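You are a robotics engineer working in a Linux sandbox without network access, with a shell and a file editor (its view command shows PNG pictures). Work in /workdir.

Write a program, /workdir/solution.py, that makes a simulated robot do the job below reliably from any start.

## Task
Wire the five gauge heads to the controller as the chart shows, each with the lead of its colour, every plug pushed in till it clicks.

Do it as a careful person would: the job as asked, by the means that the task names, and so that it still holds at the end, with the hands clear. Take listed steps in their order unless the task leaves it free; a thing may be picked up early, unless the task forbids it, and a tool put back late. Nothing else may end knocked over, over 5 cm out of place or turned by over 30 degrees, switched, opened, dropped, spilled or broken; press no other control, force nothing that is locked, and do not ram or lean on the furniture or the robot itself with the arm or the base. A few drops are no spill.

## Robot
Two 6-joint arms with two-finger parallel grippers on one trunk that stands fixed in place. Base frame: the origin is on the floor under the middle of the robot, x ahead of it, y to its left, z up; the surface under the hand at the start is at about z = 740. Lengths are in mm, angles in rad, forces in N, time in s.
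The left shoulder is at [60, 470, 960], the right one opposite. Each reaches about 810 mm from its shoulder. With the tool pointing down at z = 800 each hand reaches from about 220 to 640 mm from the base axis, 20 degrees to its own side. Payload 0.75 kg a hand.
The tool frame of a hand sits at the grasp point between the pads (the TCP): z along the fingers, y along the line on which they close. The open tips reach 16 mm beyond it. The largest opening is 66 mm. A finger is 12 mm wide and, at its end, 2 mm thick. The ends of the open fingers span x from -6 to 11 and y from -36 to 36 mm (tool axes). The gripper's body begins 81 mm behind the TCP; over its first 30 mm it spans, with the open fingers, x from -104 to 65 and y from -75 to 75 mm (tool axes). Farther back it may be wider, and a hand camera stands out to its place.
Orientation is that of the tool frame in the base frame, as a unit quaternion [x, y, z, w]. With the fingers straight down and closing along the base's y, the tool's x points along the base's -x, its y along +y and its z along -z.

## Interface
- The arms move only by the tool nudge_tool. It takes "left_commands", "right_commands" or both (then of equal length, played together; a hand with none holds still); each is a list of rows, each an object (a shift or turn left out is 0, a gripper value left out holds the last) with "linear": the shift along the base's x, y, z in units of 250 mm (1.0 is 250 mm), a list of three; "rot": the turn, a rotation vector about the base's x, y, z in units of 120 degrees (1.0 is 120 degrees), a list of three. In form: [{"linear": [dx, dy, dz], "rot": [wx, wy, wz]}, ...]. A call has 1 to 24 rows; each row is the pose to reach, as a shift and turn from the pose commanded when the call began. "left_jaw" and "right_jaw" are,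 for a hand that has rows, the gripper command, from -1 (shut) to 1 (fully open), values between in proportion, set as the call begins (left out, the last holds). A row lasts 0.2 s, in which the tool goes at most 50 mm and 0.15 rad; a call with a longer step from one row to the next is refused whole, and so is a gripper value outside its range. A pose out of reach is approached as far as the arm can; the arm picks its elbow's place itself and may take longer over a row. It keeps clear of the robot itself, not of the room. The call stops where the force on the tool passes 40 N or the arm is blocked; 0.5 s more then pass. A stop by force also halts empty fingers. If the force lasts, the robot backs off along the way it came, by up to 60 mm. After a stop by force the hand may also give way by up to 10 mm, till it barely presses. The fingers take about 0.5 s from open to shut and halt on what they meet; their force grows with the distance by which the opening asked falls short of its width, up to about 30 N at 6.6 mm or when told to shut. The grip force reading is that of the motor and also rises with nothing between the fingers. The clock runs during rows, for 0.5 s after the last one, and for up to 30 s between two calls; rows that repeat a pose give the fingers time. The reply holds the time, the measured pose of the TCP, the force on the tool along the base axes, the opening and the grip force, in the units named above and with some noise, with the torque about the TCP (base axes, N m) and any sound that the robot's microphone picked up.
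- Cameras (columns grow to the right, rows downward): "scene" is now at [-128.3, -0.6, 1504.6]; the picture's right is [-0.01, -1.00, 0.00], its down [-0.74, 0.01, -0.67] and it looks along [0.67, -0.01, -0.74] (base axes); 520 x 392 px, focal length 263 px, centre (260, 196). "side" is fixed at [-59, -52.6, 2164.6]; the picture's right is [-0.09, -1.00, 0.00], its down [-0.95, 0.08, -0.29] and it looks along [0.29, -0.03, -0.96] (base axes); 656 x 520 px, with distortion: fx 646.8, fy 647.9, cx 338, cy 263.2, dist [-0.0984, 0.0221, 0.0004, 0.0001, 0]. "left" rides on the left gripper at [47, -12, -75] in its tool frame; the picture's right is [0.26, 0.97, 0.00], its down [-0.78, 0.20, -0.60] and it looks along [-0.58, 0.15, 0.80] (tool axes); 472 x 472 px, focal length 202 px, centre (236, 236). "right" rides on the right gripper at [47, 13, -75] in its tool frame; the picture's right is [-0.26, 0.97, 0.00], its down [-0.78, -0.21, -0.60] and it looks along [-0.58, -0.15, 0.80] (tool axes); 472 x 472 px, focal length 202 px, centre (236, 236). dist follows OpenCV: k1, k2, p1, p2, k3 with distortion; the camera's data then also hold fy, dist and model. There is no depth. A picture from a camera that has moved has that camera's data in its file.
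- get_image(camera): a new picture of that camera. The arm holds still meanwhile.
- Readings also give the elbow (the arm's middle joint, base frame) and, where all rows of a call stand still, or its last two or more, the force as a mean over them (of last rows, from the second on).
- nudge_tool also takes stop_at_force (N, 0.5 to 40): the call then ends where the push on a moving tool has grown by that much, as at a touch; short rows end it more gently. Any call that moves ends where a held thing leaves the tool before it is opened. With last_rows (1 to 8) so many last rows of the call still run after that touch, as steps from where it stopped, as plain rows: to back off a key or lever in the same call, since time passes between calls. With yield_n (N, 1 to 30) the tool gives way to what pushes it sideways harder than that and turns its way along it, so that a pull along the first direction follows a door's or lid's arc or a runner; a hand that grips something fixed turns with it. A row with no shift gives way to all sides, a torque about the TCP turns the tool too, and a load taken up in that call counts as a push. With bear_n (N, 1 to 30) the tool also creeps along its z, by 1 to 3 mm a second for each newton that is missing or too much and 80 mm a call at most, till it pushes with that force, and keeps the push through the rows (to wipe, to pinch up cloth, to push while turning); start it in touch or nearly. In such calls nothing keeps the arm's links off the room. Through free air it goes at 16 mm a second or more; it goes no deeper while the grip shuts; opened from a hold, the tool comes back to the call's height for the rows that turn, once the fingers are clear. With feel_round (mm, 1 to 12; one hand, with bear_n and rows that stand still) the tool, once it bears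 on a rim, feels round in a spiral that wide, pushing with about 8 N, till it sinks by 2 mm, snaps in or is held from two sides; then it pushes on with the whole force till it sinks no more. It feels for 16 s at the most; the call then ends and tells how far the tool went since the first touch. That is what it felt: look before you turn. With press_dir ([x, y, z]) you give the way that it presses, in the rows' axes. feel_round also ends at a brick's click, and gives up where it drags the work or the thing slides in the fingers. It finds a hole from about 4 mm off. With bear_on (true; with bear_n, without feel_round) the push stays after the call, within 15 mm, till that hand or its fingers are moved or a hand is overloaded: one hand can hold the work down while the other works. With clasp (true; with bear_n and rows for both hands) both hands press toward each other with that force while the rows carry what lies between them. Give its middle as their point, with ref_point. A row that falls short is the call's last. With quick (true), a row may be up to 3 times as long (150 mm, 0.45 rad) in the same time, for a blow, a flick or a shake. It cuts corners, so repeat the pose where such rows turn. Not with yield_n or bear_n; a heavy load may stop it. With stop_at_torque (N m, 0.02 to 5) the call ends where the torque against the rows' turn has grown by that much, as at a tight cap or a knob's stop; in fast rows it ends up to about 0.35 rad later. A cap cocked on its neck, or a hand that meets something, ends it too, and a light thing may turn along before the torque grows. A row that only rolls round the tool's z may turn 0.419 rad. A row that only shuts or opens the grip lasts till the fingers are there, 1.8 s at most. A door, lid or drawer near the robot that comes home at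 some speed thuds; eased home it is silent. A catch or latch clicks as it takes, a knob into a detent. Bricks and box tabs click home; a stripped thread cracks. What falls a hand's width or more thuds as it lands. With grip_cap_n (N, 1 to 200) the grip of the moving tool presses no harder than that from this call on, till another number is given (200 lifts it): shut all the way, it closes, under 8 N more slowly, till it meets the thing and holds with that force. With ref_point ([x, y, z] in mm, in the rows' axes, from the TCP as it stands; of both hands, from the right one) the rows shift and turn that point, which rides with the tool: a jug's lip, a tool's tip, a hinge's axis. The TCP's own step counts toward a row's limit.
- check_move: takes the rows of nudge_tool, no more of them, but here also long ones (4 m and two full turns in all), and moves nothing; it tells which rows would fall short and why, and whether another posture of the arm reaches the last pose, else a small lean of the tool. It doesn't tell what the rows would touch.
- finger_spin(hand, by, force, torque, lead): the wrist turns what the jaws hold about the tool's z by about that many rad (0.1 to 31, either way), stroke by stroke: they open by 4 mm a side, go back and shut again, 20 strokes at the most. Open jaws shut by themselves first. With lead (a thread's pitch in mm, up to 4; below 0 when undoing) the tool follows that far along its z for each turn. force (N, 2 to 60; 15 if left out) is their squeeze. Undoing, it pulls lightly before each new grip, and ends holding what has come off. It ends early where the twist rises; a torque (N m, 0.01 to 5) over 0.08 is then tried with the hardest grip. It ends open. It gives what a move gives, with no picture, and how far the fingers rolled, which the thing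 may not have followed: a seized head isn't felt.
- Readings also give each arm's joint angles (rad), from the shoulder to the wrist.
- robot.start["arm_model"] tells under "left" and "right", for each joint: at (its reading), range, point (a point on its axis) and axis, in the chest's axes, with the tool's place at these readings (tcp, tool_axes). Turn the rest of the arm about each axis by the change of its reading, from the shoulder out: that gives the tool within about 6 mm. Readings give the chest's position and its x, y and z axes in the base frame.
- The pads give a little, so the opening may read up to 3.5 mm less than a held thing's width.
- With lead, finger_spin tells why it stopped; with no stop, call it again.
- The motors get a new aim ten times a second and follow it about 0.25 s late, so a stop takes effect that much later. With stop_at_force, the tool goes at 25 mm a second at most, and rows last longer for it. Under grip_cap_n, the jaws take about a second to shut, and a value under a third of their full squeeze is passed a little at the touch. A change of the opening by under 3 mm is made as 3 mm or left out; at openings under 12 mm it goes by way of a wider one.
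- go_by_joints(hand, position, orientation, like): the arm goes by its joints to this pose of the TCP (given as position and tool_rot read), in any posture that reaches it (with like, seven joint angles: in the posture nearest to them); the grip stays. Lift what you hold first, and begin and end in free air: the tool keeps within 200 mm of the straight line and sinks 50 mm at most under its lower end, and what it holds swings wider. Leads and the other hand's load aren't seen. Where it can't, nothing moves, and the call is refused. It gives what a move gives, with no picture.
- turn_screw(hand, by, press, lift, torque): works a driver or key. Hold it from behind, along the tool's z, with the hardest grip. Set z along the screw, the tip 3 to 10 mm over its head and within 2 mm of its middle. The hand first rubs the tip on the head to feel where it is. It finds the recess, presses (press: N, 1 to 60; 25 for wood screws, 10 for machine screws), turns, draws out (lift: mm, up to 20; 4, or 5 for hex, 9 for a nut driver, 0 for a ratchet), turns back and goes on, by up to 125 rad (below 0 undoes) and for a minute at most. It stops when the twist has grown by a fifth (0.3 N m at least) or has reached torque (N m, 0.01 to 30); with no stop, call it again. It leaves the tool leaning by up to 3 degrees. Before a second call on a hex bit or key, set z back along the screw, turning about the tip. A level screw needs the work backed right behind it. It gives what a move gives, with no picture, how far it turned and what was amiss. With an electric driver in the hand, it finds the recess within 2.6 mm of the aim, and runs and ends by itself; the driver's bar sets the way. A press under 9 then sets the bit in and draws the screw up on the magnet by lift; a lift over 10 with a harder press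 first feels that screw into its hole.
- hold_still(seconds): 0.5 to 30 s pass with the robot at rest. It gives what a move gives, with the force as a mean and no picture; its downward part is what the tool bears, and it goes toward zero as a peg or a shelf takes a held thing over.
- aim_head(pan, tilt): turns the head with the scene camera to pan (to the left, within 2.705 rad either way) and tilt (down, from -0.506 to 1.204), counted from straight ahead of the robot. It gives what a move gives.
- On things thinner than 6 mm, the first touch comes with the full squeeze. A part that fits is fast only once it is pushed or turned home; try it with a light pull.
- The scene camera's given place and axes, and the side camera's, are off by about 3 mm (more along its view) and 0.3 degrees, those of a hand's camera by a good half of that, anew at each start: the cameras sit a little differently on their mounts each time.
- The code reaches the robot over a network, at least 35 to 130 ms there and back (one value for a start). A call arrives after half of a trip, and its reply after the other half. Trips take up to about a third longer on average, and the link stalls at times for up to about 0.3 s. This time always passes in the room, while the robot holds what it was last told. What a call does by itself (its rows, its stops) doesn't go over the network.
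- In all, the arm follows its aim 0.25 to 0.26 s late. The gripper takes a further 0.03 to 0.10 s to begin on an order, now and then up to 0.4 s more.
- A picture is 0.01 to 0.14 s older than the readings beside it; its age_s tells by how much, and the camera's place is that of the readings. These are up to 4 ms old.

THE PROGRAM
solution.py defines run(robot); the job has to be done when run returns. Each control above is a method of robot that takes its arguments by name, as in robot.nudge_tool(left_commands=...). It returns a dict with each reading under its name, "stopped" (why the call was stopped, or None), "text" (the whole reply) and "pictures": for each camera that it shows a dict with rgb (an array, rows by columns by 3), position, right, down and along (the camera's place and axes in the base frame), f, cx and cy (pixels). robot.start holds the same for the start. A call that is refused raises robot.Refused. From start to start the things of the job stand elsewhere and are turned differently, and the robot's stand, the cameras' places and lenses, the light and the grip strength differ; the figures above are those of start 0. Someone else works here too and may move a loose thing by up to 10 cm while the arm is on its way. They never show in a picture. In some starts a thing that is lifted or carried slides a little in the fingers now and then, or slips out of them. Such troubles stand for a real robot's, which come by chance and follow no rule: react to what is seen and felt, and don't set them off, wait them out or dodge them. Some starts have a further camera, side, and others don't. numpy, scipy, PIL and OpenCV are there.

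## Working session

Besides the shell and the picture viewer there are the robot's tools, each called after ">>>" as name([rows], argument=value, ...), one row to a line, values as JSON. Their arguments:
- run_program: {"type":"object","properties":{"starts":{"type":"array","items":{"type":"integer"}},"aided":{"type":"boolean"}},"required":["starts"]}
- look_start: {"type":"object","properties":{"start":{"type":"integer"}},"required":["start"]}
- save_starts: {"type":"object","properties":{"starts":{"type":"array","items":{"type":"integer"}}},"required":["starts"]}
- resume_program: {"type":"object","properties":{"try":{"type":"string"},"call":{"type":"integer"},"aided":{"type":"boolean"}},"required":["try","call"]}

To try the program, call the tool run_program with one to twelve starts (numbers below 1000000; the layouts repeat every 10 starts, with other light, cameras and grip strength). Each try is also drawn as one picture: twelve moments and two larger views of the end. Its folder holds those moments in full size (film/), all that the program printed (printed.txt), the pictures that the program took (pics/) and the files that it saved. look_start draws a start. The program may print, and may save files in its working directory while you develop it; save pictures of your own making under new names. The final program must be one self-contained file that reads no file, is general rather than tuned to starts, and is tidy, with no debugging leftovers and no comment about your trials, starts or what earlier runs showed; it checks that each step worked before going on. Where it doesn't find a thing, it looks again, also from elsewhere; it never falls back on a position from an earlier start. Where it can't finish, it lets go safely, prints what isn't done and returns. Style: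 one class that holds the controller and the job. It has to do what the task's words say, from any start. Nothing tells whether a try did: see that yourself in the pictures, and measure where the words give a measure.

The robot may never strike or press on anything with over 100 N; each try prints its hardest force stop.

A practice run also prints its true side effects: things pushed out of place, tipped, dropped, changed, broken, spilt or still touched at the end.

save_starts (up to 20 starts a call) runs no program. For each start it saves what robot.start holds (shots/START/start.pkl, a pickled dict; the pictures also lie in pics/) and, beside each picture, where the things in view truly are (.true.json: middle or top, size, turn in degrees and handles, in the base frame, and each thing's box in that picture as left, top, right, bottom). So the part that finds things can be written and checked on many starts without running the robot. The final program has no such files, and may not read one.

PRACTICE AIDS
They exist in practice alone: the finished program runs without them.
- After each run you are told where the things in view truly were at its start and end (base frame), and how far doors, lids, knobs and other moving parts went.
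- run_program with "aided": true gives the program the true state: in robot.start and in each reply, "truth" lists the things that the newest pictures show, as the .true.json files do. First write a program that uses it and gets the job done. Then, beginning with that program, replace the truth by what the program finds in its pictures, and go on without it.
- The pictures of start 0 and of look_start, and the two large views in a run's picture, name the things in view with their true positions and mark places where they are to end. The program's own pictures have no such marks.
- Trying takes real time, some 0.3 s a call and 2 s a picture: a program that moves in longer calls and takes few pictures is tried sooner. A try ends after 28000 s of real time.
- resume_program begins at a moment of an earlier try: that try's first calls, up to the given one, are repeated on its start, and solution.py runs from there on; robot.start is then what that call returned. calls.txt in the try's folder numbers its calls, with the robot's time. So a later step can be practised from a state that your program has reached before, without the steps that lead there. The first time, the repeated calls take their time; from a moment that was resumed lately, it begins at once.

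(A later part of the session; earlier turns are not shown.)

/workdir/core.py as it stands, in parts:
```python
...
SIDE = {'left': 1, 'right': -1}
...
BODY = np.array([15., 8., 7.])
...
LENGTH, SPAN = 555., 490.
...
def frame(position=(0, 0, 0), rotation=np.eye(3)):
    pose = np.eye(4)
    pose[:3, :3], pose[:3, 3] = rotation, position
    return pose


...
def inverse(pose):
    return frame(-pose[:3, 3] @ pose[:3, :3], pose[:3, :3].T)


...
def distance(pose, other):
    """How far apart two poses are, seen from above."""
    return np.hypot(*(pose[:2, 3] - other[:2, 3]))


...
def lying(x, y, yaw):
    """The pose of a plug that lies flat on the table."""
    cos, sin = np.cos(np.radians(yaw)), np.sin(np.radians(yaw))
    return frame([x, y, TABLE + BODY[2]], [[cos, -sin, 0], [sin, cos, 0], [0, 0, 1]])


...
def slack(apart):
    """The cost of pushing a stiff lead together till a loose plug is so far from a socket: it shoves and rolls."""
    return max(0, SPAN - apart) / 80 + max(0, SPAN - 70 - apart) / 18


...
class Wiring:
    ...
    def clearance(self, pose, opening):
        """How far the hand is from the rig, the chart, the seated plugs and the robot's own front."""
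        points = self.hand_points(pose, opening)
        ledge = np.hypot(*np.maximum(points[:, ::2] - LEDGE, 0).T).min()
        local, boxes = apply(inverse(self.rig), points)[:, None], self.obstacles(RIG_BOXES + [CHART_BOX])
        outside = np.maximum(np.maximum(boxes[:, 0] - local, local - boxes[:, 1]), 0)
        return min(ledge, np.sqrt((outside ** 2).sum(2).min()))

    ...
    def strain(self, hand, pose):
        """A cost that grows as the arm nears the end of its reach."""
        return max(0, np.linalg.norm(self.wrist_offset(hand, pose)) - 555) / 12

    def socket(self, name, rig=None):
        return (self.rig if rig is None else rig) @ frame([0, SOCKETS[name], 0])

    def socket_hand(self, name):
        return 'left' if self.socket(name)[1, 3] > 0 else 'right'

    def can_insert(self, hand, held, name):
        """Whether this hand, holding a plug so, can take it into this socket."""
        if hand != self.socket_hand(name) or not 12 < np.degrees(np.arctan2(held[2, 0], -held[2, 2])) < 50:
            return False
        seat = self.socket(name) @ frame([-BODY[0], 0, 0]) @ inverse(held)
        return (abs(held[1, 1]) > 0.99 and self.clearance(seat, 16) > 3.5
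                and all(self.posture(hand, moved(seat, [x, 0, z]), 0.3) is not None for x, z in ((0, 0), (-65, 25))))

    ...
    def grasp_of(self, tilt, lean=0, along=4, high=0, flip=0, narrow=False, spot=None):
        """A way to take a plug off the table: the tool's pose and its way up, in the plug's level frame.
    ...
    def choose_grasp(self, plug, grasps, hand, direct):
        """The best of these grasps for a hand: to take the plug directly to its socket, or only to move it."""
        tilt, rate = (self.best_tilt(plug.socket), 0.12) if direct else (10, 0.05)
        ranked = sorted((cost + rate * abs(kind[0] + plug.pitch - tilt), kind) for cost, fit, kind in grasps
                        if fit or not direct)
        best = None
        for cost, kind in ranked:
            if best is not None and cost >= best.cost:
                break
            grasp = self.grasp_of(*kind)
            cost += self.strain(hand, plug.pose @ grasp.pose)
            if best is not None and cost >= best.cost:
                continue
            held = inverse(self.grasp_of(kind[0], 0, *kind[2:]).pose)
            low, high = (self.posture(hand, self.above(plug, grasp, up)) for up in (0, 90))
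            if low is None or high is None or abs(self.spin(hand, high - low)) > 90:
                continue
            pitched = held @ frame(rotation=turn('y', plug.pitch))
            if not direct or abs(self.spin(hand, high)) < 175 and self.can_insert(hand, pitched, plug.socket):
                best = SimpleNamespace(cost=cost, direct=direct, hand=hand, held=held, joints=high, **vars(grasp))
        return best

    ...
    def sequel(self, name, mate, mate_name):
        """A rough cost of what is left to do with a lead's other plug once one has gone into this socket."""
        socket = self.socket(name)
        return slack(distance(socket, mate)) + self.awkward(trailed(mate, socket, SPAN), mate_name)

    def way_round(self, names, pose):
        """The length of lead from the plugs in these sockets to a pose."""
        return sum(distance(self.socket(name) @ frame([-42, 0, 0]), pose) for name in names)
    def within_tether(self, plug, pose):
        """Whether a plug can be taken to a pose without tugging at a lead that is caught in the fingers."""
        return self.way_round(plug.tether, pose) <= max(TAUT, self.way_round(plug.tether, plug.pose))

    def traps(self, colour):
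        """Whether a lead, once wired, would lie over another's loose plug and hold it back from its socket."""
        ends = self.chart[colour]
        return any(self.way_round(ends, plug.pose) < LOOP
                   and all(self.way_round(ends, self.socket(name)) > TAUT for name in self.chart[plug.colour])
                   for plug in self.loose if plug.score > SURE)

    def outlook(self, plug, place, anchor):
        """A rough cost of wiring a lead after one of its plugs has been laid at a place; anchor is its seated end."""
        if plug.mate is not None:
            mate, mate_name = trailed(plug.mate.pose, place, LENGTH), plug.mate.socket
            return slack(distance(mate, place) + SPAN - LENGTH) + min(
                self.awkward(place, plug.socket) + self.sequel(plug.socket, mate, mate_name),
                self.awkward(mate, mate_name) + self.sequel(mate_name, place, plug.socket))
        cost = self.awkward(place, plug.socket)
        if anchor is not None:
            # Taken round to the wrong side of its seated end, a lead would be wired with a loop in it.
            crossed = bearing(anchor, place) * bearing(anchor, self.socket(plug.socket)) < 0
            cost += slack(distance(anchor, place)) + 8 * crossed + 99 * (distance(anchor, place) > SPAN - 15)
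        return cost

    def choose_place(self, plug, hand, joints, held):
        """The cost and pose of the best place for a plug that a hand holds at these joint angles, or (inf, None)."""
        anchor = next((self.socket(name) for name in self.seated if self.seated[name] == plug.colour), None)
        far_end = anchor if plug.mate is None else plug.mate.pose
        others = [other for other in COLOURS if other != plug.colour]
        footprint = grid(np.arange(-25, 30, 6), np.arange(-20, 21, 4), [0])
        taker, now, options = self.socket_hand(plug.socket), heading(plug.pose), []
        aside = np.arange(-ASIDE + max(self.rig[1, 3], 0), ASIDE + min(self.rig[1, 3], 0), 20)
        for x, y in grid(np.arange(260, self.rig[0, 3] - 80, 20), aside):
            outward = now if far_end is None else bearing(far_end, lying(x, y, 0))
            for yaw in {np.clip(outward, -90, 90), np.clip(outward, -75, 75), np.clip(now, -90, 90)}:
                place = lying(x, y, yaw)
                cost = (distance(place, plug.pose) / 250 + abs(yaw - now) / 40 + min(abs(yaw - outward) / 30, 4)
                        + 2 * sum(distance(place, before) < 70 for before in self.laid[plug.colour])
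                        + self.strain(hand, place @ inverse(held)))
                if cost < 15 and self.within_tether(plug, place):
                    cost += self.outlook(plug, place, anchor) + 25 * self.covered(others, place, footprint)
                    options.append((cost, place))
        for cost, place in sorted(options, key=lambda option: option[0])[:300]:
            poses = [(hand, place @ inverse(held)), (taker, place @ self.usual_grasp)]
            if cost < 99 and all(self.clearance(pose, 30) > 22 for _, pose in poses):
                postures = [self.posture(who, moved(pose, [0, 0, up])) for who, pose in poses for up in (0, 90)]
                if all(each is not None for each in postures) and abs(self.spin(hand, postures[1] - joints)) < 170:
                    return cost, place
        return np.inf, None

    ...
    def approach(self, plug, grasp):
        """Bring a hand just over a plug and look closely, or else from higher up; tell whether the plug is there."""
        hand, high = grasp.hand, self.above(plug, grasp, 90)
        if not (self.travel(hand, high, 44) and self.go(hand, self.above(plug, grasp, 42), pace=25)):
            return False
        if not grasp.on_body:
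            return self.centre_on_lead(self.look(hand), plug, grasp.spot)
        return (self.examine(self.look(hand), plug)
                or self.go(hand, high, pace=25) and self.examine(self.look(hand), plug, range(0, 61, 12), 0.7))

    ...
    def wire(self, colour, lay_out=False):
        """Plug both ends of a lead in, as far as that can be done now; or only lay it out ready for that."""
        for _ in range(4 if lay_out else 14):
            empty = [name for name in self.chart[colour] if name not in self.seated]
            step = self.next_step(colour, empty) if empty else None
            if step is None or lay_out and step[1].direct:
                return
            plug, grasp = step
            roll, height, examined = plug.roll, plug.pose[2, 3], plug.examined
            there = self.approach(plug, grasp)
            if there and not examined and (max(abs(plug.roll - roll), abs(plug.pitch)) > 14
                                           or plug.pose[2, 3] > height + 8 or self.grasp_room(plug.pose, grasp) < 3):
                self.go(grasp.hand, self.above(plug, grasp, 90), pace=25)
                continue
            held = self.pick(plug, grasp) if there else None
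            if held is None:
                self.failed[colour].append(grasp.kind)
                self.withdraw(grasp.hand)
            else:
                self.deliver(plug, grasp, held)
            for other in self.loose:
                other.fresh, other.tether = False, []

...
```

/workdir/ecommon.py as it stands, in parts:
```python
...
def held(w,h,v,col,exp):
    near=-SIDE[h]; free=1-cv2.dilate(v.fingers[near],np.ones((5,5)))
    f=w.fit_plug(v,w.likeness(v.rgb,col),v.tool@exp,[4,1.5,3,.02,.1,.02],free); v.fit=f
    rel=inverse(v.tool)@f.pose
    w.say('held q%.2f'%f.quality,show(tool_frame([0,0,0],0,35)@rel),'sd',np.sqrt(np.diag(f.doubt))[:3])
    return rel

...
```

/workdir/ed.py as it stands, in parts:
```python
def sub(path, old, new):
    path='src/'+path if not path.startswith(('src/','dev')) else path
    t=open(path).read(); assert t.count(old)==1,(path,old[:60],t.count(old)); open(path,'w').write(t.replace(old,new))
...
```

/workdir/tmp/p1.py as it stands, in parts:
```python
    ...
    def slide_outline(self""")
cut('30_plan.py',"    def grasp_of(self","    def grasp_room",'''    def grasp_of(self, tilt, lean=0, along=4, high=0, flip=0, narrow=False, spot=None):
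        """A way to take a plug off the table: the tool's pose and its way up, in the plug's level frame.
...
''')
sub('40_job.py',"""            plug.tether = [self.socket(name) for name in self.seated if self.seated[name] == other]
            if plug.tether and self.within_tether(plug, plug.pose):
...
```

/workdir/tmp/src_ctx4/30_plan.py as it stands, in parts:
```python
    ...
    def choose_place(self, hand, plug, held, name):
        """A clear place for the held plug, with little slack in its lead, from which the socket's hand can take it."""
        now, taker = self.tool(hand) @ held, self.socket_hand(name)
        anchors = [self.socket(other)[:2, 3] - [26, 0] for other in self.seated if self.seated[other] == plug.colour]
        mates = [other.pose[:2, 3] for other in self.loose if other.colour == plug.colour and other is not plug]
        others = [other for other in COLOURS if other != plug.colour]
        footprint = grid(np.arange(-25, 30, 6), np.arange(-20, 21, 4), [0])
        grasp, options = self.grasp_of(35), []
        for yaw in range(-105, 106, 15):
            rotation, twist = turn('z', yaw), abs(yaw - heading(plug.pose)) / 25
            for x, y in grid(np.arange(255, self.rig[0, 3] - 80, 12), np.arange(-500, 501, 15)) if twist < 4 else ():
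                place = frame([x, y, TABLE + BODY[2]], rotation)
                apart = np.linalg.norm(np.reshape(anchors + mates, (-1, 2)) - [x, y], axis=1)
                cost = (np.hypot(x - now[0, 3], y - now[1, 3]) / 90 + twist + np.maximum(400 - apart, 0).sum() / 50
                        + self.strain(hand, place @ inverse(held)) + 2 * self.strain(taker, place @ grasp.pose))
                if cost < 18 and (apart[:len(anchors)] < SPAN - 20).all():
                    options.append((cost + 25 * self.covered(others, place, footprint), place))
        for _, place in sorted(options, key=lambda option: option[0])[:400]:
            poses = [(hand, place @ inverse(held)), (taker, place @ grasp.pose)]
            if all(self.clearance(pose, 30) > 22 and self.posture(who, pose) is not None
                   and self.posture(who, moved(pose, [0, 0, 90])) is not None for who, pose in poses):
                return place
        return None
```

```bash
cd /workdir; r=$(ls runs | tail -1); grep -e PLAN -e LAID -e "close " -e STOP -e MISSED -e FAILED -e HEARD -e TETHER -e CLICKED -e "grip .* 0 ->" -e Trace -e held runs/$r/log.txt | cut -c1-175
```

```text
[192 t1575 r387] PLAN red CH2 (359,-162,-78 r0) right direct tilt 35 lean 0 along 4 high 0 flip 0 open 28 cost 0.0
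[196 t1582 r397] close True q1.00 [ 358.4 -156.   762.2] [-75.4  37.6  58.1] truth [(array([ 360.4, -158.8,  760. ]), 238.0, 53, [736.0, 785.0])]
[197 t1585 r401] PLAN red CH2 (358,-156,-75 r58) right move tilt 0 lean -7 along 4 high 0 flip 0 open 25 cost 10.9
[201 t1590 r409] close True q1.00 [ 359.1 -156.9  763.5] [-75.5  38.   60.3] truth [(array([ 360.4, -158.8,  760. ]), 238.0, 53, [736.0, 785.0])]
[206 t1598 r423] grip right 0 -> 13.2 at [ 360.7 -160.2  770.9] F [9.7, 11.1, -1.1]
[211 t1609 r468] LAID red [ 360. -160.  747.] [-90.   0.   0.]
[276 t1704 r595] PLAN red CH2 (370,-167,-105 r0) right direct tilt 35 lean 0 along 4 high 0 flip 0 open 28 cost 0.0
[280 t1712 r604] close True q0.96 [ 364.3 -158.2  757.4] [-86.9  24.   54. ] truth [(array([ 365.1, -161.6,  756. ]), 245.0, 67, [736.0, 776.0])]
[281 t1714 r607] PLAN red CH2 (364,-158,-87 r54) right move tilt 0 lean -14 along 4 high 0 flip 0 open 25 cost 10.8
[285 t1719 r612] close True q0.99 [ 364.4 -159.2  758.6] [-87.8  26.5  53.6] truth [(array([ 365.1, -161.6,  756. ]), 245.0, 67, [736.0, 776.0])]
[288 t1723 r617] grip right 0 -> 13.2 at [ 367.9 -162.5  765.5] F [4.4, 3.4, 4.0]
[293 t1732 r647] LAID red [ 280. -160.  747.] [-90.   0.   0.]
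[298 t1739 r661] PLAN red CH2 (298,-172,-92 r0) right direct tilt 35 lean 0 along -3 high 0 flip 0 open 23 cost 4.0
[302 t1748 r668] close True q0.84 [ 299.4 -166.2  758.8] [-94.3  17.4 -63.7] truth [(array([ 300.2, -174.3,  757. ]), 117.0, 73, [740.0, 775.0])]
[303 t1750 r671] PLAN red CH2 (299,-166,-94 r-64) right move tilt 0 lean 0 along -3 high 0 flip 0 open 28 cost 11.2
[307 t1754 r677] close True q0.92 [ 299.7 -166.6  761. ] [-94.3  18.4 -63.8] truth [(array([ 300.2, -174.3,  757. ]), 117.0, 73, [740.0, 775.0])]
[310 t1758 r684] grip right 0 -> 18.0 at [ 299.7 -164.7  765.6] F [2.7, 5.2, 3.2]
[313 t1761 r699] held q0.52 tip [  0.6  -0.2 -10.4] tilt 20.0 yaxis [-0.02  1.   -0.08] w 17.8
[320 t1770 r731] LAID red [ 360. -160.  747.] [-90.   0.   0.]
[328 t1780 r754] PLAN red CH2 (375,-169,-66 r0) right direct tilt 35 lean 0 along 4 high 0 flip 0 open 28 cost 0.0
[332 t1788 r766] close True q0.90 [ 377.3 -169.6  754.5] [-68.7  28.4 -38. ] truth [(array([ 376.5, -167.4,  757. ]), 259.0, 64, [736.0, 778.0])]
[333 t1790 r771] PLAN red CH2 (377,-170,-69 r-38) right direct tilt 10 lean -14 along 4 high 0 flip 0 open 25 cost 6.3
[337 t1795 r779] close True q0.93 [ 375.6 -164.5  759.6] [-72.5  28.1  52.2] truth [(array([ 376.5, -167.4,  757. ]), 259.0, 64, [736.0, 778.0])]
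[340 t1799 r788] grip right 0 -> 13.2 at [ 378.1 -166.1  766.4] F [2.9, 2.0, 4.7]
[345 t1809 r835] LAID red [ 380. -180.  747.] [-72.5   0.    0. ]
[350 t1816 r854] PLAN red CH2 (401,-178,-60 r0) right direct tilt 35 lean 0 along -3 high 0 flip 0 open 28 cost 1.4
[354 t1824 r867] close True q1.00 [ 399.8 -173.8  758.4] [-64.9  28.6  60.3] truth [(array([ 401.6, -175.5,  757. ]), 257.0, 63, [736.0, 779.0])]
[355 t1827 r872] PLAN red CH2 (400,-174,-65 r60) right move tilt 0 lean -7 along 10 high 0 flip 0 open 25 cost 11.7
[359 t1832 r881] close True q0.98 [ 400.5 -174.5  758.3] [-64.8  26.6  59.7] truth [(array([ 401.6, -175.5,  757. ]), 257.0, 63, [736.0, 779.0])]
[362 t1835 r889] grip right 0 -> 13.2 at [ 404.8 -182.6  763.4] F [-1.4, -0.9, 5.3]
[367 t1844 r933] LAID red [ 280. -160.  747.] [-90.   0.   0.]
[372 t1851 r953] PLAN red CH2 (279,-160,-119 r0) right direct tilt 35 lean -7 along 4 high 3 flip 0 open 23 cost 4.9
[376 t1861 r967] close True q0.89 [ 278.8 -156.5  749.8] [-121.3   -0.3  -19.3] truth [(array([ 275.7, -164.2,  749. ]), 59.0, 90, [740.0, 758.0])]
[377 t1862 r971] PLAN red CH2 (279,-157,-121 r-19) right direct tilt 35 lean -21 along 4 high 3 flip 0 open 23 cost 5.2
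[381 t1866 r978] close True q0.87 [ 278.8 -157.   749.4] [-120.4   -0.9  -17.4] truth [(array([ 275.7, -164.2,  749. ]), 59.0, 90, [740.0, 758.0])]
[384 t1870 r988] grip right 0 -> 15.2 at [ 287.5 -155.   765.6] F [-6.8, -11.1, 7.0]
[387 t1873 r1001] held q0.73 tip [4.  0.2 3.5] tilt 35.1 yaxis [-0.04  1.   -0.01] w 15.2
[392 t1881 r1043] held q0.97 tip [2.7 0.5 4.5] tilt 33.7 yaxis [-0.02  1.   -0.06] w 15.2
[395 t1883 r1052] held q0.91 tip [3.3 0.4 4. ] tilt 34.6 yaxis [-0.02  1.   -0.05] w 15.2
[412 t1897 r1108] STOP stopped (right hand): the force on the tool passed its limit at 40 N (the readings are fro [array([373., 412., 979.]), array([491., -15., 813.])]
[415 t1900 r1115] CLICKED [0.  0.5] -8.2 -6.3 | -3.1(-0.4,0.0) -0.7(0.3,0.6) -0.5(0.4,0.5) 0.6(0.1,0.5) 1.0(0.2,0.4) 3.6 4.8 4.9 5.2 5.9 8.1S 9.2! 9.7 9.7
[423 t1911 r1138] PLAN blue B (508,190,-56 r0) left move tilt 21 lean 0 along -122 high 0 flip 0 open 19 cost 15.0
[427 t1917 r1151] close False lead [444.8 273.2 747. ] [8.9 0.  0. ] shift [  2.31 -14.82]
[431 t1922 r1162] PLAN blue B (509,190,-56 r0) left move tilt 21 lean 0 along -102 high 0 flip 0 open 19 cost 21.4
[435 t1928 r1171] close False lead [466.1 276.  747. ] [-30.8   0.    0. ] shift [ -7.68 -12.89]
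[439 t1933 r1182] PLAN blue B (508,190,-55 r0) left move tilt 21 lean 0 along -122 high 0 flip 0 open 19 cost 21.1
[443 t1939 r1197] close False lead [444.9 271.8 747. ] [10.2  0.   0. ] shift [  2.64 -14.77]
[447 t1944 r1209] PLAN blue B (508,190,-55 r0) left move tilt 10 lean -7 along -182 high 0 flip 0 open 19 cost 19.6
[451 t1952 r1224] close True lead [432.3 216.7 747. ] [90.  0.  0.] shift [-1.  0.]
[455 t1957 r1251] grip left 0 -> 1.3 at [432.  215.2 762.5] F [13.1, -6.2, 0.1]
[457 t1961 r1278] HEARD pop, pop
[460 t1964 r1304] LAID blue [400. 360. 747.] [-55.   0.   0.]
[465 t1971 r1323] PLAN blue B (459,356,-31 r0) left direct tilt 21 lean 0 along 4 high 0 flip 0 open 28 cost 1.7
[469 t1976 r1332] close True q1.00 [459.9 355.9 746.6] [-31.5  -0.3  -0.6] truth [(array([460.8, 355.3, 747. ]), -31.0, 90, [740.0, 754.0])]
[476 t1986 r1349] grip left 0 -> 15.0 at [457.6 357.8 759.3] F [8.7, -1.1, -2.1]
[479 t1988 r1363] held q0.91 tip [ 1.8  0.2 -2.3] tilt 20.2 yaxis [-0.01  1.    0.01] w 15.0
[483 t1993 r1386] held q0.98 tip [ 2.3  0.3 -2.5] tilt 20.5 yaxis [-0.01  1.    0.01] w 15.0
[486 t1995 r1395] held q0.99 tip [ 2.3  0.3 -2.5] tilt 20.7 yaxis [-0.01  1.    0.01] w 15.0
[509 t2013 r1458] CLICKED [0.  0.5] -2.9(-0.9,0.9) -2.1(-0.6,0.8) | -1.2(0.6,0.7) -0.5(0.3,0.5) 0.7(-0.2,0.1) 1.0(-0.2,0.0) 2.2 2.6 4.6 5.4 6.1 6.4 8.9 11.0! 11.2 11.0
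[529 t2035 r1510] grip right 0 -> 15.2 at [ 488.3 -142.7  805.8] F [13.8, 15.8, -2.7]
[537 t2042 r1532] MISSED [0. 0.] | 7.9 7.7 7.8 7.8 8.0 8.1 8.4 8.2
[545 t2053 r1557] grip right 0 -> 15.0 at [ 490.8 -141.3  807.4] F [-13.5, -12.7, 6.2]
[553 t2059 r1575] MISSED [0. 0.] | 9.9 10.0 10.2 11.0 11.5 11.9 12.1 11.9
```

```bash
cd /workdir && python - <<'E'
from ed import *
sub('30_plan.py',"held = inverse(self.grasp_of(kind[0], 0, *kind[2:]).pose)","held = inverse(self.grasp_of(kind[0], 0, *kind[2:5]).pose)")
sub('30_plan.py',"cost += slack(distance(anchor, place)) + 8 * crossed + 99 * (distance(anchor, place) > SPAN - 15)","cost += slack(distance(anchor, place)) + 8 * crossed")
sub('30_plan.py',"""                place = lying(x, y, yaw)
                cost = (distance(place, plug.pose) / 250 + abs(yaw - now) / 40 + min(abs(yaw - outward) / 30, 4)
                        + 2 * sum(distance(place, before) < 70 for before in self.laid[plug.colour])
                        + self.strain(hand, place @ inverse(held)))
                if cost < 15 and self.within_tether(plug, place):
""","""                place = lying(x, y, yaw)
                tool = place @ inverse(held)
                cost = (distance(place, plug.pose) / 250 + abs(yaw - now) / 40 + min(abs(yaw - outward) / 30, 4)
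                        + 2 * sum(distance(place, before) < 70 for before in self.laid[plug.colour])
                        + self.strain(hand, tool))
                taut = anchor is not None and distance(anchor, tool) + distance(tool, place) > SPAN - 12
                if cost < 15 and not taut and self.within_tether(plug, place):
""")
sub('30_plan.py',"if cost < 99 and all(self.clearance(pose, 30) > 22","if all(self.clearance(pose, 30) > 22")
sub('40_job.py',"""                    if not grasp.on_body:
                        return held
""","""                    if not grasp.on_body:
                        return grasp.held
""")
E
python build.py dev.py; awk 'length>120' core.py; python t36.py 0 3 8
```

```text
[1, 1, 1, 1, 1, 1, 1, 1, 1, 1, 1, 1, 1, 1, 1, 1, 1, 1, 1, 1]
[1, 1, 1, 1, 1, 1, 1, 1, 1, 1, 1, 1, 1, 1, 1, 1, 1, 1, 1, 1]
L0 r: | (351,41,100) l t10 l0 a4 c0 MOVE(320,200,90) 1.2 | (320,200,90) l t28 l0 a4 c0 >A d554 | (431,-283,-100) r t28 l7 a4 c3 >CH2 3s
L0 b: | (224,129,93) l t21 l21 a4 c8 >B d607 | (304,-312,-116) r t35 l0 a4 c0 >CH4 1s
L0 y: | (237,-248,-136) r t35 l7 a4 c3 MOVE(340,100,75) 8.8 | (340,100,75) l t35 l0 a4 c0 >C d485 | (522,-424,-71) r t10 l21 a4 c6 MOVE(400,-400,-90) 1.6 | (400,-400,-90) r t35 l0 a4 c0 >CH1 4s
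L0 g: | (456,-292,-86) r t10 l7 a4 c2 MOVE(280,-620,-90) 2.0 | (387,-75,79) r t28 l0 a4 c0 >CH5 d487 | (280,-620,-90) r t28 l0 a4 c0 >D 3s
L0 w: | (288,-251,-90) r t21 l0 a4 c0 >E d686 | (352,112,110) r t35 l0 a4 c2 >CH3 2s
L3 r: | (492,-3,84) l t0 l-21 a4 c11 MOVE(400,200,90) 1.1 | (400,200,90) l t35 l0 a4 c0 >A d512 | (431,-333,-100) r t28 l7 a4 c3 >CH2 3s
L3 b: | (245,87,93) l t35 l14 a4 c4 >B d590 | (317,-368,-114) r t28 l0 a4 c0 >CH4 1s
L3 y: | (456,109,86) l t21 l-21 a4 c16 >C d457 | (416,-436,-94) r t35 l0 a4 c0 >CH1 2s
L3 g: | (393,-358,-83) r t10 l0 a4 c0 MOVE(340,-440,-89) 0.6 | (340,-440,-89) r t21 l0 a4 c0 >D d483 | (328,115,91) r t28 l0 a4 c0 >CH5 4s
L3 w: | (290,-314,-94) r t10 l0 a4 c0 MOVE(360,-480,-90) 1.0 | (360,-480,-90) r t21 l0 a4 c0 >E d489 | (396,74,86) r t28 l0 a4 c1 >CH3 4s
L8 r: | (470,203,89) l t28 l-14 a4 c4 >A d603 | (370,-216,-107) r t35 l0 a4 c0 >CH2 1s
L8 b: | (306,191,84) l t35 l0 a4 c0 >B d592 | (299,-257,-116) r t35 l0 a4 c0 >CH4 1s
L8 y: | (420,322,90) l t10 l0 a4 c0 MOVE(420,520,90) 0.8 | (425,-35,-90) l t35 l0 a4 c0 >CH1 d503 | (423,507,101) l t35 l0 a4 c0 >C 3s
L8 g: | (356,-219,-91) r t10 l0 a4 c0 MOVE(340,-600,-90) 1.6 | (348,-45,89) r t35 l0 a4 c0 >CH5 d491 | (340,-599,-111) r t28 l0 a4 c0 >D 3s
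L8 w: | (291,-322,-95) r t10 l0 a4 c0 MOVE(280,-440,-89) 0.7 | (280,-440,-89) r t21 l0 a4 c0 >E d481 | (269,115,91) r t35 l0 a4 c0 >CH3 4s
```

```bash
cd /workdir && awk -F'[][ ]' '($2>=560 && $2<=760)' runs/024_start139/log.txt | grep -v -e "rig " -e option -e survey -e "grip .* [1-9][0-9]* ->" | cut -c1-170 | head -50
```

```text
[564 t752 r1549] CLICKED [0.  0.5] -7.5 -6.6 | -2.5(-0.1,0.8) -0.7(-0.6,0.4) -0.0(-0.6,0.7) 1.5(-0.3,0.5) 1.8 4.3 5.2 5.4 6.1 6.4 10.2! 10.6 10.5
[567 t757 r1557] SEATED 8 CH1 C CH5 D CH2 A E CH3
[574 t768 r1574] PLAN blue CH4 (275,-19,-144 r0) left direct tilt 35 lean 0 along 4 high 3 flip 0 open 28 cost 1.8
[579 t780 r1588] close True q0.94 [276.5 -18.3 749.1] [-145.6    1.3  -12.3] truth [(array([280.1, -20.5, 749. ]), 215.0, 89, [740.0, 758.0])]
[586 t789 r1602] grip left 0 -> 15.1 at [281.4 -13.5 761. ] F [5.0, -7.9, -0.1]
[589 t792 r1613] held q0.85 tip [ 2.1 -0.3 -0.4] tilt 36.0 yaxis [ 0.03  1.   -0.01] w 14.9
[594 t801 r1653] held q0.92 tip [ 3.1 -0.3 -0.8] tilt 36.9 yaxis [ 0.02  1.   -0.02] w 14.9
[594 t801 r1654]   place [ 360. -118.  747.] [-75.   0.   0.] cost 3.8 0.2s
[598 t808 r1681] LAID blue [ 360. -118.  747.] [-75.   0.   0.]
[608 t824 r1702] PLAN blue CH4 (360,-119,-73 r0) right direct tilt 35 lean 0 along -3 high 0 flip 0 open 28 cost 1.4
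[612 t833 r1712] close True q0.99 [ 359.2 -119.1  750.1] [-73.3  13.2   0.4] truth [(array([ 362.2, -119.5,  750. ]), -73.0, 77, [737.0, 763.0])]
[615 t837 r1717] grip right 0 -> 14.9 at [ 355.1 -107.5  760.6] F [-0.2, -1.8, 4.7]
[618 t840 r1727] held q0.86 tip [-2.1 -0.1 -3.3] tilt 47.3 yaxis [-0.01  1.   -0.  ] w 14.9
[622 t846 r1747] held q0.94 tip [-2.2 -0.1 -3.3] tilt 47.3 yaxis [-0.02  1.   -0.01] w 14.9
[622 t846 r1747]   place [ 280.  -137.9  747. ] [-90.   0.   0.] cost 4.9 0.2s
[626 t854 r1777] LAID blue [ 280.  -137.9  747. ] [-90.   0.   0.]
[635 t867 r1799] PLAN blue B (348,403,89 r0) left direct tilt 28 lean 0 along -3 high 0 flip 0 open 28 cost 1.4
[639 t876 r1808] close True q0.87 [346.9 404.8 746.4] [88.8 -1.6 -1.7] truth [(array([351. , 401.4, 747. ]), 89.0, 90, [740.0, 754.0])]
[642 t880 r1813] grip left 0 -> 14.9 at [347.8 392.6 759.5] F [-5.5, 5.2, 5.4]
[645 t883 r1823] held q0.91 tip [-5.3 -0.3 -2.2] tilt 26.7 yaxis [-0.02  1.    0.  ] w 14.9
[649 t889 r1845] held q0.95 tip [-5.4 -0.5 -2.5] tilt 23.1 yaxis [0.02 1.   0.01] w 14.9
[652 t891 r1852] held q0.97 tip [-3.9 -0.  -3.7] tilt 25.1 yaxis [0.01 1.   0.  ] w 14.9
[672 t909 r1902] STOP stopped (left hand): the force on the tool passed its limit at 40 N (the readings are from [array([486., 282., 808.]), array([ 373., -412.,  984.])]
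[674 t911 r1905] CLICKED [0.  0.5] -4.4(1.2,0.3) -3.2(0.2,1.0) | -0.7(0.3,0.0) 0.5(-0.5,-0.2) 0.5(-0.5,-0.2) 0.5(-0.5,-0.4) 2.0 3.7 4.3 5.1 6.2 6.5 6.8 10.7!S 11.0 11.0
[681 t922 r1920] PLAN blue CH4 (290,-140,-86 r0) left direct tilt 35 lean 0 along 4 high 0 flip 0 open 28 cost 0.0
[686 t933 r1930] close True q1.00 [ 290.4 -138.9  748.7] [-87.5   8.9  -0.3] truth [(array([ 292.9, -140.4,  749. ]), -88.0, 81, [738.0, 760.0])]
[689 t937 r1938] grip left 0 -> 14.9 at [ 290.5 -134.9  759.7] F [-2.3, 6.6, 5.7]
[692 t939 r1949] held q0.97 tip [ 4.  -0.2 -1.9] tilt 42.3 yaxis [ 0.01  1.   -0.01] w 14.9
[696 t946 r1973] held q0.92 tip [ 6.1 -0.1 -2.2] tilt 42.1 yaxis [ 0.03  1.   -0.02] w 14.9
[699 t948 r1982] held q0.92 tip [ 5.9 -0.2 -2.1] tilt 41.6 yaxis [ 0.02  1.   -0.02] w 14.9
[710 t959 r2004] MISSED [0.  0.5] -7.9 -6.1 | -3.7(-1.9,0.4) -3.8(-3.1,-0.9) -3.7(-3.1,-0.9) -3.6(-3.2,-0.9) -3.9(-3.3,-1.0)
[714 t963 r2014] held q0.97 tip [ 6.1 -0.1 -2.2] tilt 42.3 yaxis [ 0.03  1.   -0.02] w 14.9
[717 t966 r2021] held q0.90 tip [ 6.4 -0.1 -2.2] tilt 42.2 yaxis [ 0.02  1.   -0.03] w 14.9
[718 t967 r2026]   place [ 360. -118.  747.] [-75.   0.   0.] cost 2.7 0.1s
[722 t975 r2055] LAID blue [ 360. -118.  747.] [-75.   0.   0.]
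[728 t985 r2068] PLAN blue CH4 (360,-121,-68 r0) right direct tilt 35 lean 0 along 4 high 0 flip 0 open 28 cost 0.0
[732 t993 r2075] close True q0.99 [ 359.1 -120.3  750.3] [-67.6  11.9   0.2] truth [(array([ 362. , -121.6,  750. ]), -68.0, 78, [737.0, 762.0])]
[738 t1000 r2085] grip right 0 -> 14.9 at [ 357.  -115.3  760.2] F [4.3, 8.2, -2.1]
[741 t1003 r2095] held q0.94 tip [ 3.4  0.1 -2.7] tilt 45.5 yaxis [ 0.    1.   -0.01] w 14.9
[745 t1008 r2114] held q0.83 tip [ 5.4 -0.3 -3. ] tilt 46.8 yaxis [-0.01  1.   -0.02] w 14.9
[748 t1011 r2121] held q0.87 tip [ 5.1 -0.3 -2.9] tilt 46.8 yaxis [-0.01  1.    0.  ] w 14.9
```

```bash
cd /workdir && python - <<'E'
from ed import *
sub('30_plan.py',"""        if hand != self.socket_hand(name) or not 12 < np.degrees(np.arctan2(held[2, 0], -held[2, 2])) < 50:
            return False
        seat = self.socket(name) @ frame([-BODY[0], 0, 0]) @ inverse(held)
""","""        socket = self.socket(name)
        if SIDE[hand] * socket[1, 3] < -12 or not 12 < np.degrees(np.arctan2(held[2, 0], -held[2, 2])) < 50:
            return False
        seat = socket @ frame([-BODY[0], 0, 0]) @ inverse(held)
""")
sub('40_job.py',"(max(abs(plug.roll - roll), abs(plug.pitch)) > 14\n","(abs(plug.roll - roll) > 14 or abs(plug.pitch) > 8\n")
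E
python build.py dev.py; awk 'length>120' core.py
```

```text
(no output)
```

>>> run_program(starts=[140,148,149,150,158,147,143,141], aided=true)

```text
start 140: the program ran to its end; ended at 923 s after 762 calls; force stops 3, the hardest at 40 N; side effects: none; picture: runs/030_start140/film.png
truly, at the start (base frame, mm): red gauge lead middle [399.0, -229.0, 743.0]; red gauge plug middle [351.0, 44.0, 747.0], turned 10.0 degrees; red gauge plug middle [448.0, -501.0, 747.0], turned -170.0 degrees; blue gauge lead middle [239.0, -144.0, 743.0]; blue gauge plug middle [224.0, 132.0, 747.0], turned 3.0 degrees; blue gauge plug middle [254.0, -421.0, 747.0], turned -177.0 degrees; yellow gauge lead middle [427.0, -234.0, 746.0]; yellow gauge plug middle [235.0, -250.0, 750.0], turned 134.0 degrees; yellow gauge plug middle [527.0, -442.0, 747.0], turned -173.0 degrees; green gauge lead middle [456.0, -19.0, 743.0]; green gauge plug middle [452.0, 256.0, 747.0], turned 5.0 degrees; green gauge plug middle [456.0, -295.0, 747.0], turned -176.0 degrees; white gauge lead middle [288.0, 23.0, 743.0]; white gauge plug middle [287.0, 299.0, 747.0], turned 0.0 degrees; white gauge plug middle [288.0, -254.0, 747.0], turned -180.0 degrees; wiring chart middle [749.0, -55.0, 873.0], turned -86.0 degrees
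truly, at the end (base frame, mm): red gauge lead middle [378.0, 43.0, 764.0]; red gauge plug middle [502.0, 200.0, 795.0], turned -90.0 degrees; red gauge plug middle [502.0, -68.0, 795.0], turned -90.0 degrees; blue gauge lead middle [372.0, -11.0, 769.0]; blue gauge plug middle [502.0, 130.0, 795.0], turned -89.0 degrees; blue gauge plug middle [503.0, -152.0, 795.0], turned -90.0 degrees; yellow gauge lead middle [367.0, -18.0, 765.0]; yellow gauge plug middle [502.0, 60.0, 795.0], turned -90.0 degrees; yellow gauge plug middle [502.0, -26.0, 795.0], turned -90.0 degrees; green gauge lead middle [387.0, -175.0, 769.0]; green gauge plug middle [502.0, -194.0, 795.0], turned -90.0 degrees; green gauge plug middle [502.0, -280.0, 795.0], turned -90.0 degrees; white gauge lead middle [367.0, -233.0, 765.0]; white gauge plug middle [502.0, -110.0, 795.0], turned -90.0 degrees; white gauge plug middle [502.0, -350.0, 795.0], turned -90.0 degrees; box file middle [756.0, 520.0, 920.0], turned -90.0 degrees
All ten plugs are home.

start 148: the program ran to its end; ended at 895 s after 719 calls; force stops 2, the hardest at 40 N; side effects: none; picture: runs/030_start148/film.png
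truly, at the start (base frame, mm): red gauge lead middle [415.0, -61.0, 748.0]; red gauge plug middle [470.0, 206.0, 747.0], turned -1.0 degrees; red gauge plug middle [336.0, -326.0, 749.0], turned 166.0 degrees; blue gauge lead middle [264.0, -77.0, 744.0]; blue gauge plug middle [305.0, 194.0, 747.0], turned -6.0 degrees; blue gauge plug middle [255.0, -351.0, 747.0], turned -175.0 degrees; yellow gauge lead middle [424.0, 50.0, 743.0]; yellow gauge plug middle [420.0, 325.0, 747.0], turned 0.0 degrees; yellow gauge plug middle [426.0, -224.0, 747.0], turned 174.0 degrees; green gauge lead middle [356.0, 55.0, 743.0]; green gauge plug middle [354.0, 332.0, 747.0], turned 0.0 degrees; green gauge plug middle [356.0, -222.0, 747.0], turned 179.0 degrees; white gauge lead middle [270.0, -54.0, 743.0]; white gauge plug middle [267.0, 218.0, 747.0], turned -5.0 degrees; white gauge plug middle [291.0, -325.0, 747.0], turned 175.0 degrees; wiring chart middle [744.0, 26.0, 873.0], turned -86.0 degrees
truly, at the end (base frame, mm): red gauge lead middle [371.0, 117.0, 766.0]; red gauge plug middle [502.0, 250.0, 795.0], turned -90.0 degrees; red gauge plug middle [502.0, -18.0, 795.0], turned -90.0 degrees; blue gauge lead middle [373.0, 39.0, 766.0]; blue gauge plug middle [502.0, 180.0, 795.0], turned -90.0 degrees; blue gauge plug middle [502.0, -102.0, 795.0], turned -90.0 degrees; yellow gauge lead middle [372.0, 114.0, 765.0]; yellow gauge plug middle [502.0, 110.0, 795.0], turned -90.0 degrees; yellow gauge plug middle [502.0, 24.0, 795.0], turned -90.0 degrees; green gauge lead middle [363.0, -210.0, 765.0]; green gauge plug middle [502.0, -144.0, 795.0], turned -90.0 degrees; green gauge plug middle [502.0, -230.0, 795.0], turned -90.0 degrees; white gauge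 lead middle [367.0, -175.0, 767.0]; white gauge plug middle [502.0, -60.0, 795.0], turned -90.0 degrees; white gauge plug middle [502.0, -300.0, 795.0], turned -90.0 degrees; box file middle [756.0, 570.0, 920.0], turned -90.0 degrees
All ten plugs are home.

start 149: the program ran to its end; ended at 874 s after 698 calls; force stops 3, the hardest at 40 N; side effects: none; picture: runs/030_start149/film.png
truly, at the start (base frame, mm): red gauge lead middle [341.0, 161.0, 743.0]; red gauge plug middle [345.0, 437.0, 747.0], turned -3.0 degrees; red gauge plug middle [338.0, -116.0, 747.0], turned 179.0 degrees; blue gauge lead middle [216.0, 44.0, 743.0]; blue gauge plug middle [207.0, 321.0, 747.0], turned 2.0 degrees; blue gauge plug middle [225.0, -232.0, 747.0], turned -178.0 degrees; yellow gauge lead middle [469.0, 103.0, 743.0]; yellow gauge plug middle [451.0, 378.0, 747.0], turned 4.0 degrees; yellow gauge plug middle [487.0, -173.0, 747.0], turned -176.0 degrees; green gauge lead middle [363.0, 74.0, 743.0]; green gauge plug middle [357.0, 350.0, 747.0], turned 1.0 degrees; green gauge plug middle [369.0, -202.0, 747.0], turned -179.0 degrees; white gauge lead middle [259.0, 145.0, 743.0]; white gauge plug middle [230.0, 420.0, 747.0], turned 6.0 degrees; white gauge plug middle [288.0, -130.0, 747.0], turned -174.0 degrees
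truly, at the end (base frame, mm): red gauge lead middle [371.0, 213.0, 765.0]; red gauge plug middle [502.0, 350.0, 795.0], turned -89.0 degrees; red gauge plug middle [503.0, 82.0, 795.0], turned -90.0 degrees; blue gauge lead middle [371.0, 140.0, 770.0]; blue gauge plug middle [502.0, 280.0, 795.0], turned -89.0 degrees; blue gauge plug middle [502.0, -2.0, 795.0], turned -90.0 degrees; yellow gauge lead middle [360.0, 173.0, 765.0]; yellow gauge plug middle [502.0, 210.0, 795.0], turned -90.0 degrees; yellow gauge plug middle [502.0, 124.0, 795.0], turned -90.0 degrees; green gauge lead middle [362.0, -106.0, 765.0]; green gauge plug middle [502.0, -44.0, 795.0], turned -90.0 degrees; green gauge plug middle [502.0, -130.0, 795.0], turned -90.0 degrees; white gauge lead middle [367.0, -83.0, 767.0]; white gauge plug middle [502.0, 40.0, 795.0], turned -90.0 degrees; white gauge plug middle [502.0, -200.0, 795.0], turned -90.0 degrees; clipboard middle [716.0, -500.0, 749.0], turned -95.0 degrees
All ten plugs are home.

start 150: the program ran to its end; ended at 883 s after 706 calls; force stops 0; side effects: none; picture: runs/030_start150/film.png
truly, at the start (base frame, mm): red gauge lead middle [399.0, -229.0, 743.0]; red gauge plug middle [351.0, 44.0, 747.0], turned 10.0 degrees; red gauge plug middle [448.0, -501.0, 747.0], turned -170.0 degrees; blue gauge lead middle [239.0, -144.0, 743.0]; blue gauge plug middle [224.0, 132.0, 747.0], turned 3.0 degrees; blue gauge plug middle [254.0, -421.0, 747.0], turned -177.0 degrees; yellow gauge lead middle [427.0, -234.0, 746.0]; yellow gauge plug middle [235.0, -250.0, 750.0], turned 134.0 degrees; yellow gauge plug middle [527.0, -442.0, 747.0], turned -173.0 degrees; green gauge lead middle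 [456.0, -19.0, 743.0]; green gauge plug middle [452.0, 256.0, 747.0], turned 5.0 degrees; green gauge plug middle [456.0, -295.0, 747.0], turned -176.0 degrees; white gauge lead middle [288.0, 23.0, 743.0]; white gauge plug middle [287.0, 299.0, 747.0], turned 0.0 degrees; white gauge plug middle [288.0, -254.0, 747.0], turned -180.0 degrees
truly, at the end (base frame, mm): red gauge lead middle [375.0, 51.0, 763.0]; red gauge plug middle [503.0, 200.0, 795.0], turned -90.0 degrees; red gauge plug middle [502.0, -68.0, 795.0], turned -90.0 degrees; blue gauge lead middle [371.0, -10.0, 770.0]; blue gauge plug middle [503.0, 130.0, 795.0], turned -90.0 degrees; blue gauge plug middle [502.0, -152.0, 795.0], turned -90.0 degrees; yellow gauge lead middle [365.0, -13.0, 766.0]; yellow gauge plug middle [503.0, 60.0, 795.0], turned -90.0 degrees; yellow gauge plug middle [502.0, -26.0, 795.0], turned -90.0 degrees; green gauge lead middle [393.0, -168.0, 769.0]; green gauge plug middle [502.0, -194.0, 795.0], turned -90.0 degrees; green gauge plug middle [502.0, -280.0, 795.0], turned -91.0 degrees; white gauge lead middle [367.0, -232.0, 765.0]; white gauge plug middle [502.0, -110.0, 795.0], turned -90.0 degrees; white gauge plug middle [502.0, -350.0, 795.0], turned -90.0 degrees; box file middle [756.0, 520.0, 920.0], turned -90.0 degrees
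All ten plugs are home.

start 158: the program ran to its end; ended at 856 s after 701 calls; force stops 0; side effects: none; picture: runs/030_start158/film.png
truly, at the start (base frame, mm): red gauge lead middle [415.0, -61.0, 748.0]; red gauge plug middle [470.0, 206.0, 747.0], turned -1.0 degrees; red gauge plug middle [336.0, -326.0, 749.0], turned 166.0 degrees; blue gauge lead middle [264.0, -78.0, 744.0]; blue gauge plug middle [306.0, 194.0, 747.0], turned -6.0 degrees; blue gauge plug middle [254.0, -351.0, 747.0], turned -175.0 degrees; yellow gauge lead middle [424.0, 50.0, 743.0]; yellow gauge plug middle [420.0, 325.0, 747.0], turned 0.0 degrees; yellow gauge plug middle [426.0, -224.0, 747.0], turned 174.0 degrees; green gauge lead middle [356.0, 55.0, 743.0]; green gauge plug middle [354.0, 332.0, 747.0], turned 0.0 degrees; green gauge plug middle [356.0, -222.0, 747.0], turned 179.0 degrees; white gauge lead middle [270.0, -54.0, 743.0]; white gauge plug middle [267.0, 218.0, 747.0], turned -5.0 degrees; white gauge plug middle [291.0, -325.0, 747.0], turned 175.0 degrees; wiring chart middle [744.0, 26.0, 873.0], turned -86.0 degrees
truly, at the end (base frame, mm): red gauge lead middle [378.0, 100.0, 762.0]; red gauge plug middle [502.0, 250.0, 795.0], turned -89.0 degrees; red gauge plug middle [502.0, -18.0, 795.0], turned -90.0 degrees; blue gauge lead middle [372.0, 41.0, 768.0]; blue gauge plug middle [503.0, 180.0, 795.0], turned -90.0 degrees; blue gauge plug middle [502.0, -102.0, 795.0], turned -90.0 degrees; yellow gauge lead middle [364.0, 91.0, 764.0]; yellow gauge plug middle [502.0, 110.0, 795.0], turned -90.0 degrees; yellow gauge plug middle [502.0, 24.0, 795.0], turned -90.0 degrees; green gauge lead middle [359.0, -193.0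, 766.0]; green gauge plug middle [502.0, -144.0, 795.0], turned -90.0 degrees; green gauge plug middle [502.0, -230.0, 795.0], turned -90.0 degrees; white gauge lead middle [367.0, -183.0, 766.0]; white gauge plug middle [502.0, -60.0, 795.0], turned -90.0 degrees; white gauge plug middle [502.0, -300.0, 795.0], turned -90.0 degrees; box file middle [756.0, 570.0, 920.0], turned -90.0 degrees
All ten plugs are home.

start 147: the program ran to its end; ended at 1042 s after 858 calls; force stops 2, the hardest at 40 N; side effects: none; picture: runs/030_start147/film.png
truly, at the start (base frame, mm): red gauge lead middle [342.0, -139.0, 743.0]; red gauge plug middle [308.0, 135.0, 748.0], turned 14.0 degrees; red gauge plug middle [359.0, -416.0, 747.0], turned -176.0 degrees; blue gauge lead middle [297.0, 30.0, 744.0]; blue gauge plug middle [361.0, 298.0, 747.0], turned -10.0 degrees; blue gauge plug middle [253.0, -240.0, 747.0], turned -178.0 degrees; yellow gauge lead middle [469.0, -127.0, 743.0]; yellow gauge plug middle [393.0, 139.0, 747.0], turned 18.0 degrees; yellow gauge plug middle [530.0, -396.0, 747.0], turned -169.0 degrees; green gauge lead middle [425.0, -14.0, 743.0]; green gauge plug middle [442.0, 261.0, 747.0], turned 1.0 degrees; green gauge plug middle [405.0, -289.0, 747.0], turned 176.0 degrees; white gauge lead middle [279.0, -16.0, 743.0]; white gauge plug middle [272.0, 254.0, 747.0], turned -8.0 degrees; white gauge plug middle [320.0, -283.0, 747.0], turned 178.0 degrees
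truly, at the end (base frame, mm): red gauge lead middle [375.0, 55.0, 761.0]; red gauge plug middle [503.0, 200.0, 795.0], turned -90.0 degrees; red gauge plug middle [502.0, -68.0, 795.0], turned -90.0 degrees; blue gauge lead middle [372.0, -8.0, 766.0]; blue gauge plug middle [502.0, 130.0, 795.0], turned -89.0 degrees; blue gauge plug middle [502.0, -152.0, 795.0], turned -90.0 degrees; yellow gauge lead middle [360.0, 5.0, 767.0]; yellow gauge plug middle [503.0, 60.0, 795.0], turned -90.0 degrees; yellow gauge plug middle [502.0, -26.0, 795.0], turned -90.0 degrees; green gauge lead middle [399.0, -165.0, 769.0]; green gauge plug middle [502.0, -194.0, 795.0], turned -90.0 degrees; green gauge plug middle [502.0, -280.0, 795.0], turned -90.0 degrees; white gauge lead middle [367.0, -226.0, 765.0]; white gauge plug middle [502.0, -110.0, 795.0], turned -90.0 degrees; white gauge plug middle [502.0, -350.0, 795.0], turned -90.0 degrees; box file middle [756.0, 520.0, 920.0], turned -90.0 degrees
All ten plugs are home.

start 143: the program ran to its end; ended at 1155 s after 950 calls; force stops 6, the hardest at 40 N; side effects: none; picture: runs/030_start143/film.png
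truly, at the start (base frame, mm): red gauge lead middle [464.0, -275.0, 743.0]; red gauge plug middle [492.0, 0.0, 747.0], turned -6.0 degrees; red gauge plug middle [436.0, -550.0, 747.0], turned 174.0 degrees; blue gauge lead middle [261.0, -186.0, 743.0]; blue gauge plug middle [245.0, 90.0, 747.0], turned 3.0 degrees; blue gauge plug middle [276.0, -462.0, 747.0], turned -177.0 degrees; yellow gauge lead middle [436.0, -164.0, 743.0]; yellow gauge plug middle [456.0, 112.0, 747.0], turned -4.0 degrees; yellow gauge plug middle [416.0, -439.0, 747.0], turned 176.0 degrees; green gauge lead middle [359.0, -87.0, 743.0]; green gauge plug middle [326.0, 188.0, 747.0], turned 7.0 degrees; green gauge plug middle [393.0, -361.0, 747.0], turned -173.0 degrees; white gauge lead middle [339.0, -48.0, 744.0]; white gauge plug middle [405.0, 217.0, 747.0], turned -5.0 degrees; white gauge plug middle [290.0, -317.0, 747.0], turned 176.0 degrees
truly, at the end (base frame, mm): red gauge lead middle [377.0, -2.0, 763.0]; red gauge plug middle [502.0, 150.0, 795.0], turned -90.0 degrees; red gauge plug middle [502.0, -118.0, 795.0], turned -90.0 degrees; blue gauge lead middle [372.0, -58.0, 767.0]; blue gauge plug middle [503.0, 80.0, 795.0], turned -90.0 degrees; blue gauge plug middle [502.0, -202.0, 795.0], turned -90.0 degrees; yellow gauge lead middle [377.0, -61.0, 764.0]; yellow gauge plug middle [502.0, 10.0, 794.0], turned -90.0 degrees; yellow gauge plug middle [502.0, -76.0, 795.0], turned -90.0 degrees; green gauge lead middle [368.0, -273.0, 762.0]; green gauge plug middle [503.0, -244.0, 795.0], turned -90.0 degrees; green gauge plug middle [502.0, -330.0, 795.0], turned -90.0 degrees; white gauge lead middle [367.0, -275.0, 765.0]; white gauge plug middle [503.0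, -160.0, 795.0], turned -90.0 degrees; white gauge plug middle [502.0, -400.0, 796.0], turned -90.0 degrees; box file middle [756.0, 470.0, 920.0], turned -90.0 degrees
All ten plugs are home.

start 141: the program ran to its end; ended at 2435 s after 1845 calls; force stops 4, the hardest at 40 N; side effects: none; picture: runs/030_start141/film.png
truly, at the start (base frame, mm): red gauge lead middle [399.0, -153.0, 743.0]; red gauge plug middle [350.0, 118.0, 747.0], turned 13.0 degrees; red gauge plug middle [434.0, -427.0, 747.0], turned -171.0 degrees; blue gauge lead middle [299.0, -175.0, 743.0]; blue gauge plug middle [307.0, 98.0, 747.0], turned -15.0 degrees; blue gauge plug middle [332.0, -449.0, 747.0], turned -172.0 degrees; yellow gauge lead middle [490.0, -142.0, 743.0]; yellow gauge plug middle [445.0, 131.0, 747.0], turned 9.0 degrees; yellow gauge plug middle [535.0, -415.0, 747.0], turned -171.0 degrees; green gauge lead middle [391.0, -7.0, 743.0]; green gauge plug middle [411.0, 262.0, 747.0], turned 10.0 degrees; green gauge plug middle [357.0, -280.0, 747.0], turned 179.0 degrees; white gauge lead middle [264.0, 63.0, 743.0]; white gauge plug middle [216.0, 334.0, 747.0], turned 10.0 degrees; white gauge plug middle [310.0, -207.0, 747.0], turned -178.0 degrees; wiring chart middle [732.0, 18.0, 873.0], turned -89.0 degrees
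truly, at the end (base frame, mm): red gauge lead middle [374.0, 102.0, 766.0]; red gauge plug middle [502.0, 250.0, 795.0], turned -89.0 degrees; red gauge plug middle [502.0, -18.0, 795.0], turned -90.0 degrees; blue gauge lead middle [372.0, 39.0, 767.0]; blue gauge plug middle [502.0, 180.0, 795.0], turned -90.0 degrees; blue gauge plug middle [502.0, -102.0, 795.0], turned -90.0 degrees; yellow gauge lead middle [360.0, 68.0, 765.0]; yellow gauge plug middle [502.0, 110.0, 795.0], turned -90.0 degrees; yellow gauge plug middle [502.0, 24.0, 795.0], turned -89.0 degrees; green gauge lead middle [393.0, -119.0, 768.0]; green gauge plug middle [502.0, -144.0, 795.0], turned -90.0 degrees; green gauge plug middle [502.0, -230.0, 795.0], turned -90.0 degrees; white gauge lead middle [367.0, -183.0, 766.0]; white gauge plug middle [502.0, -60.0, 795.0], turned -90.0 degrees; white gauge plug middle [502.0, -300.0, 795.0], turned -90.0 degrees; box file middle [756.0, 570.0, 920.0], turned -90.0 degrees
All ten plugs are home.
```

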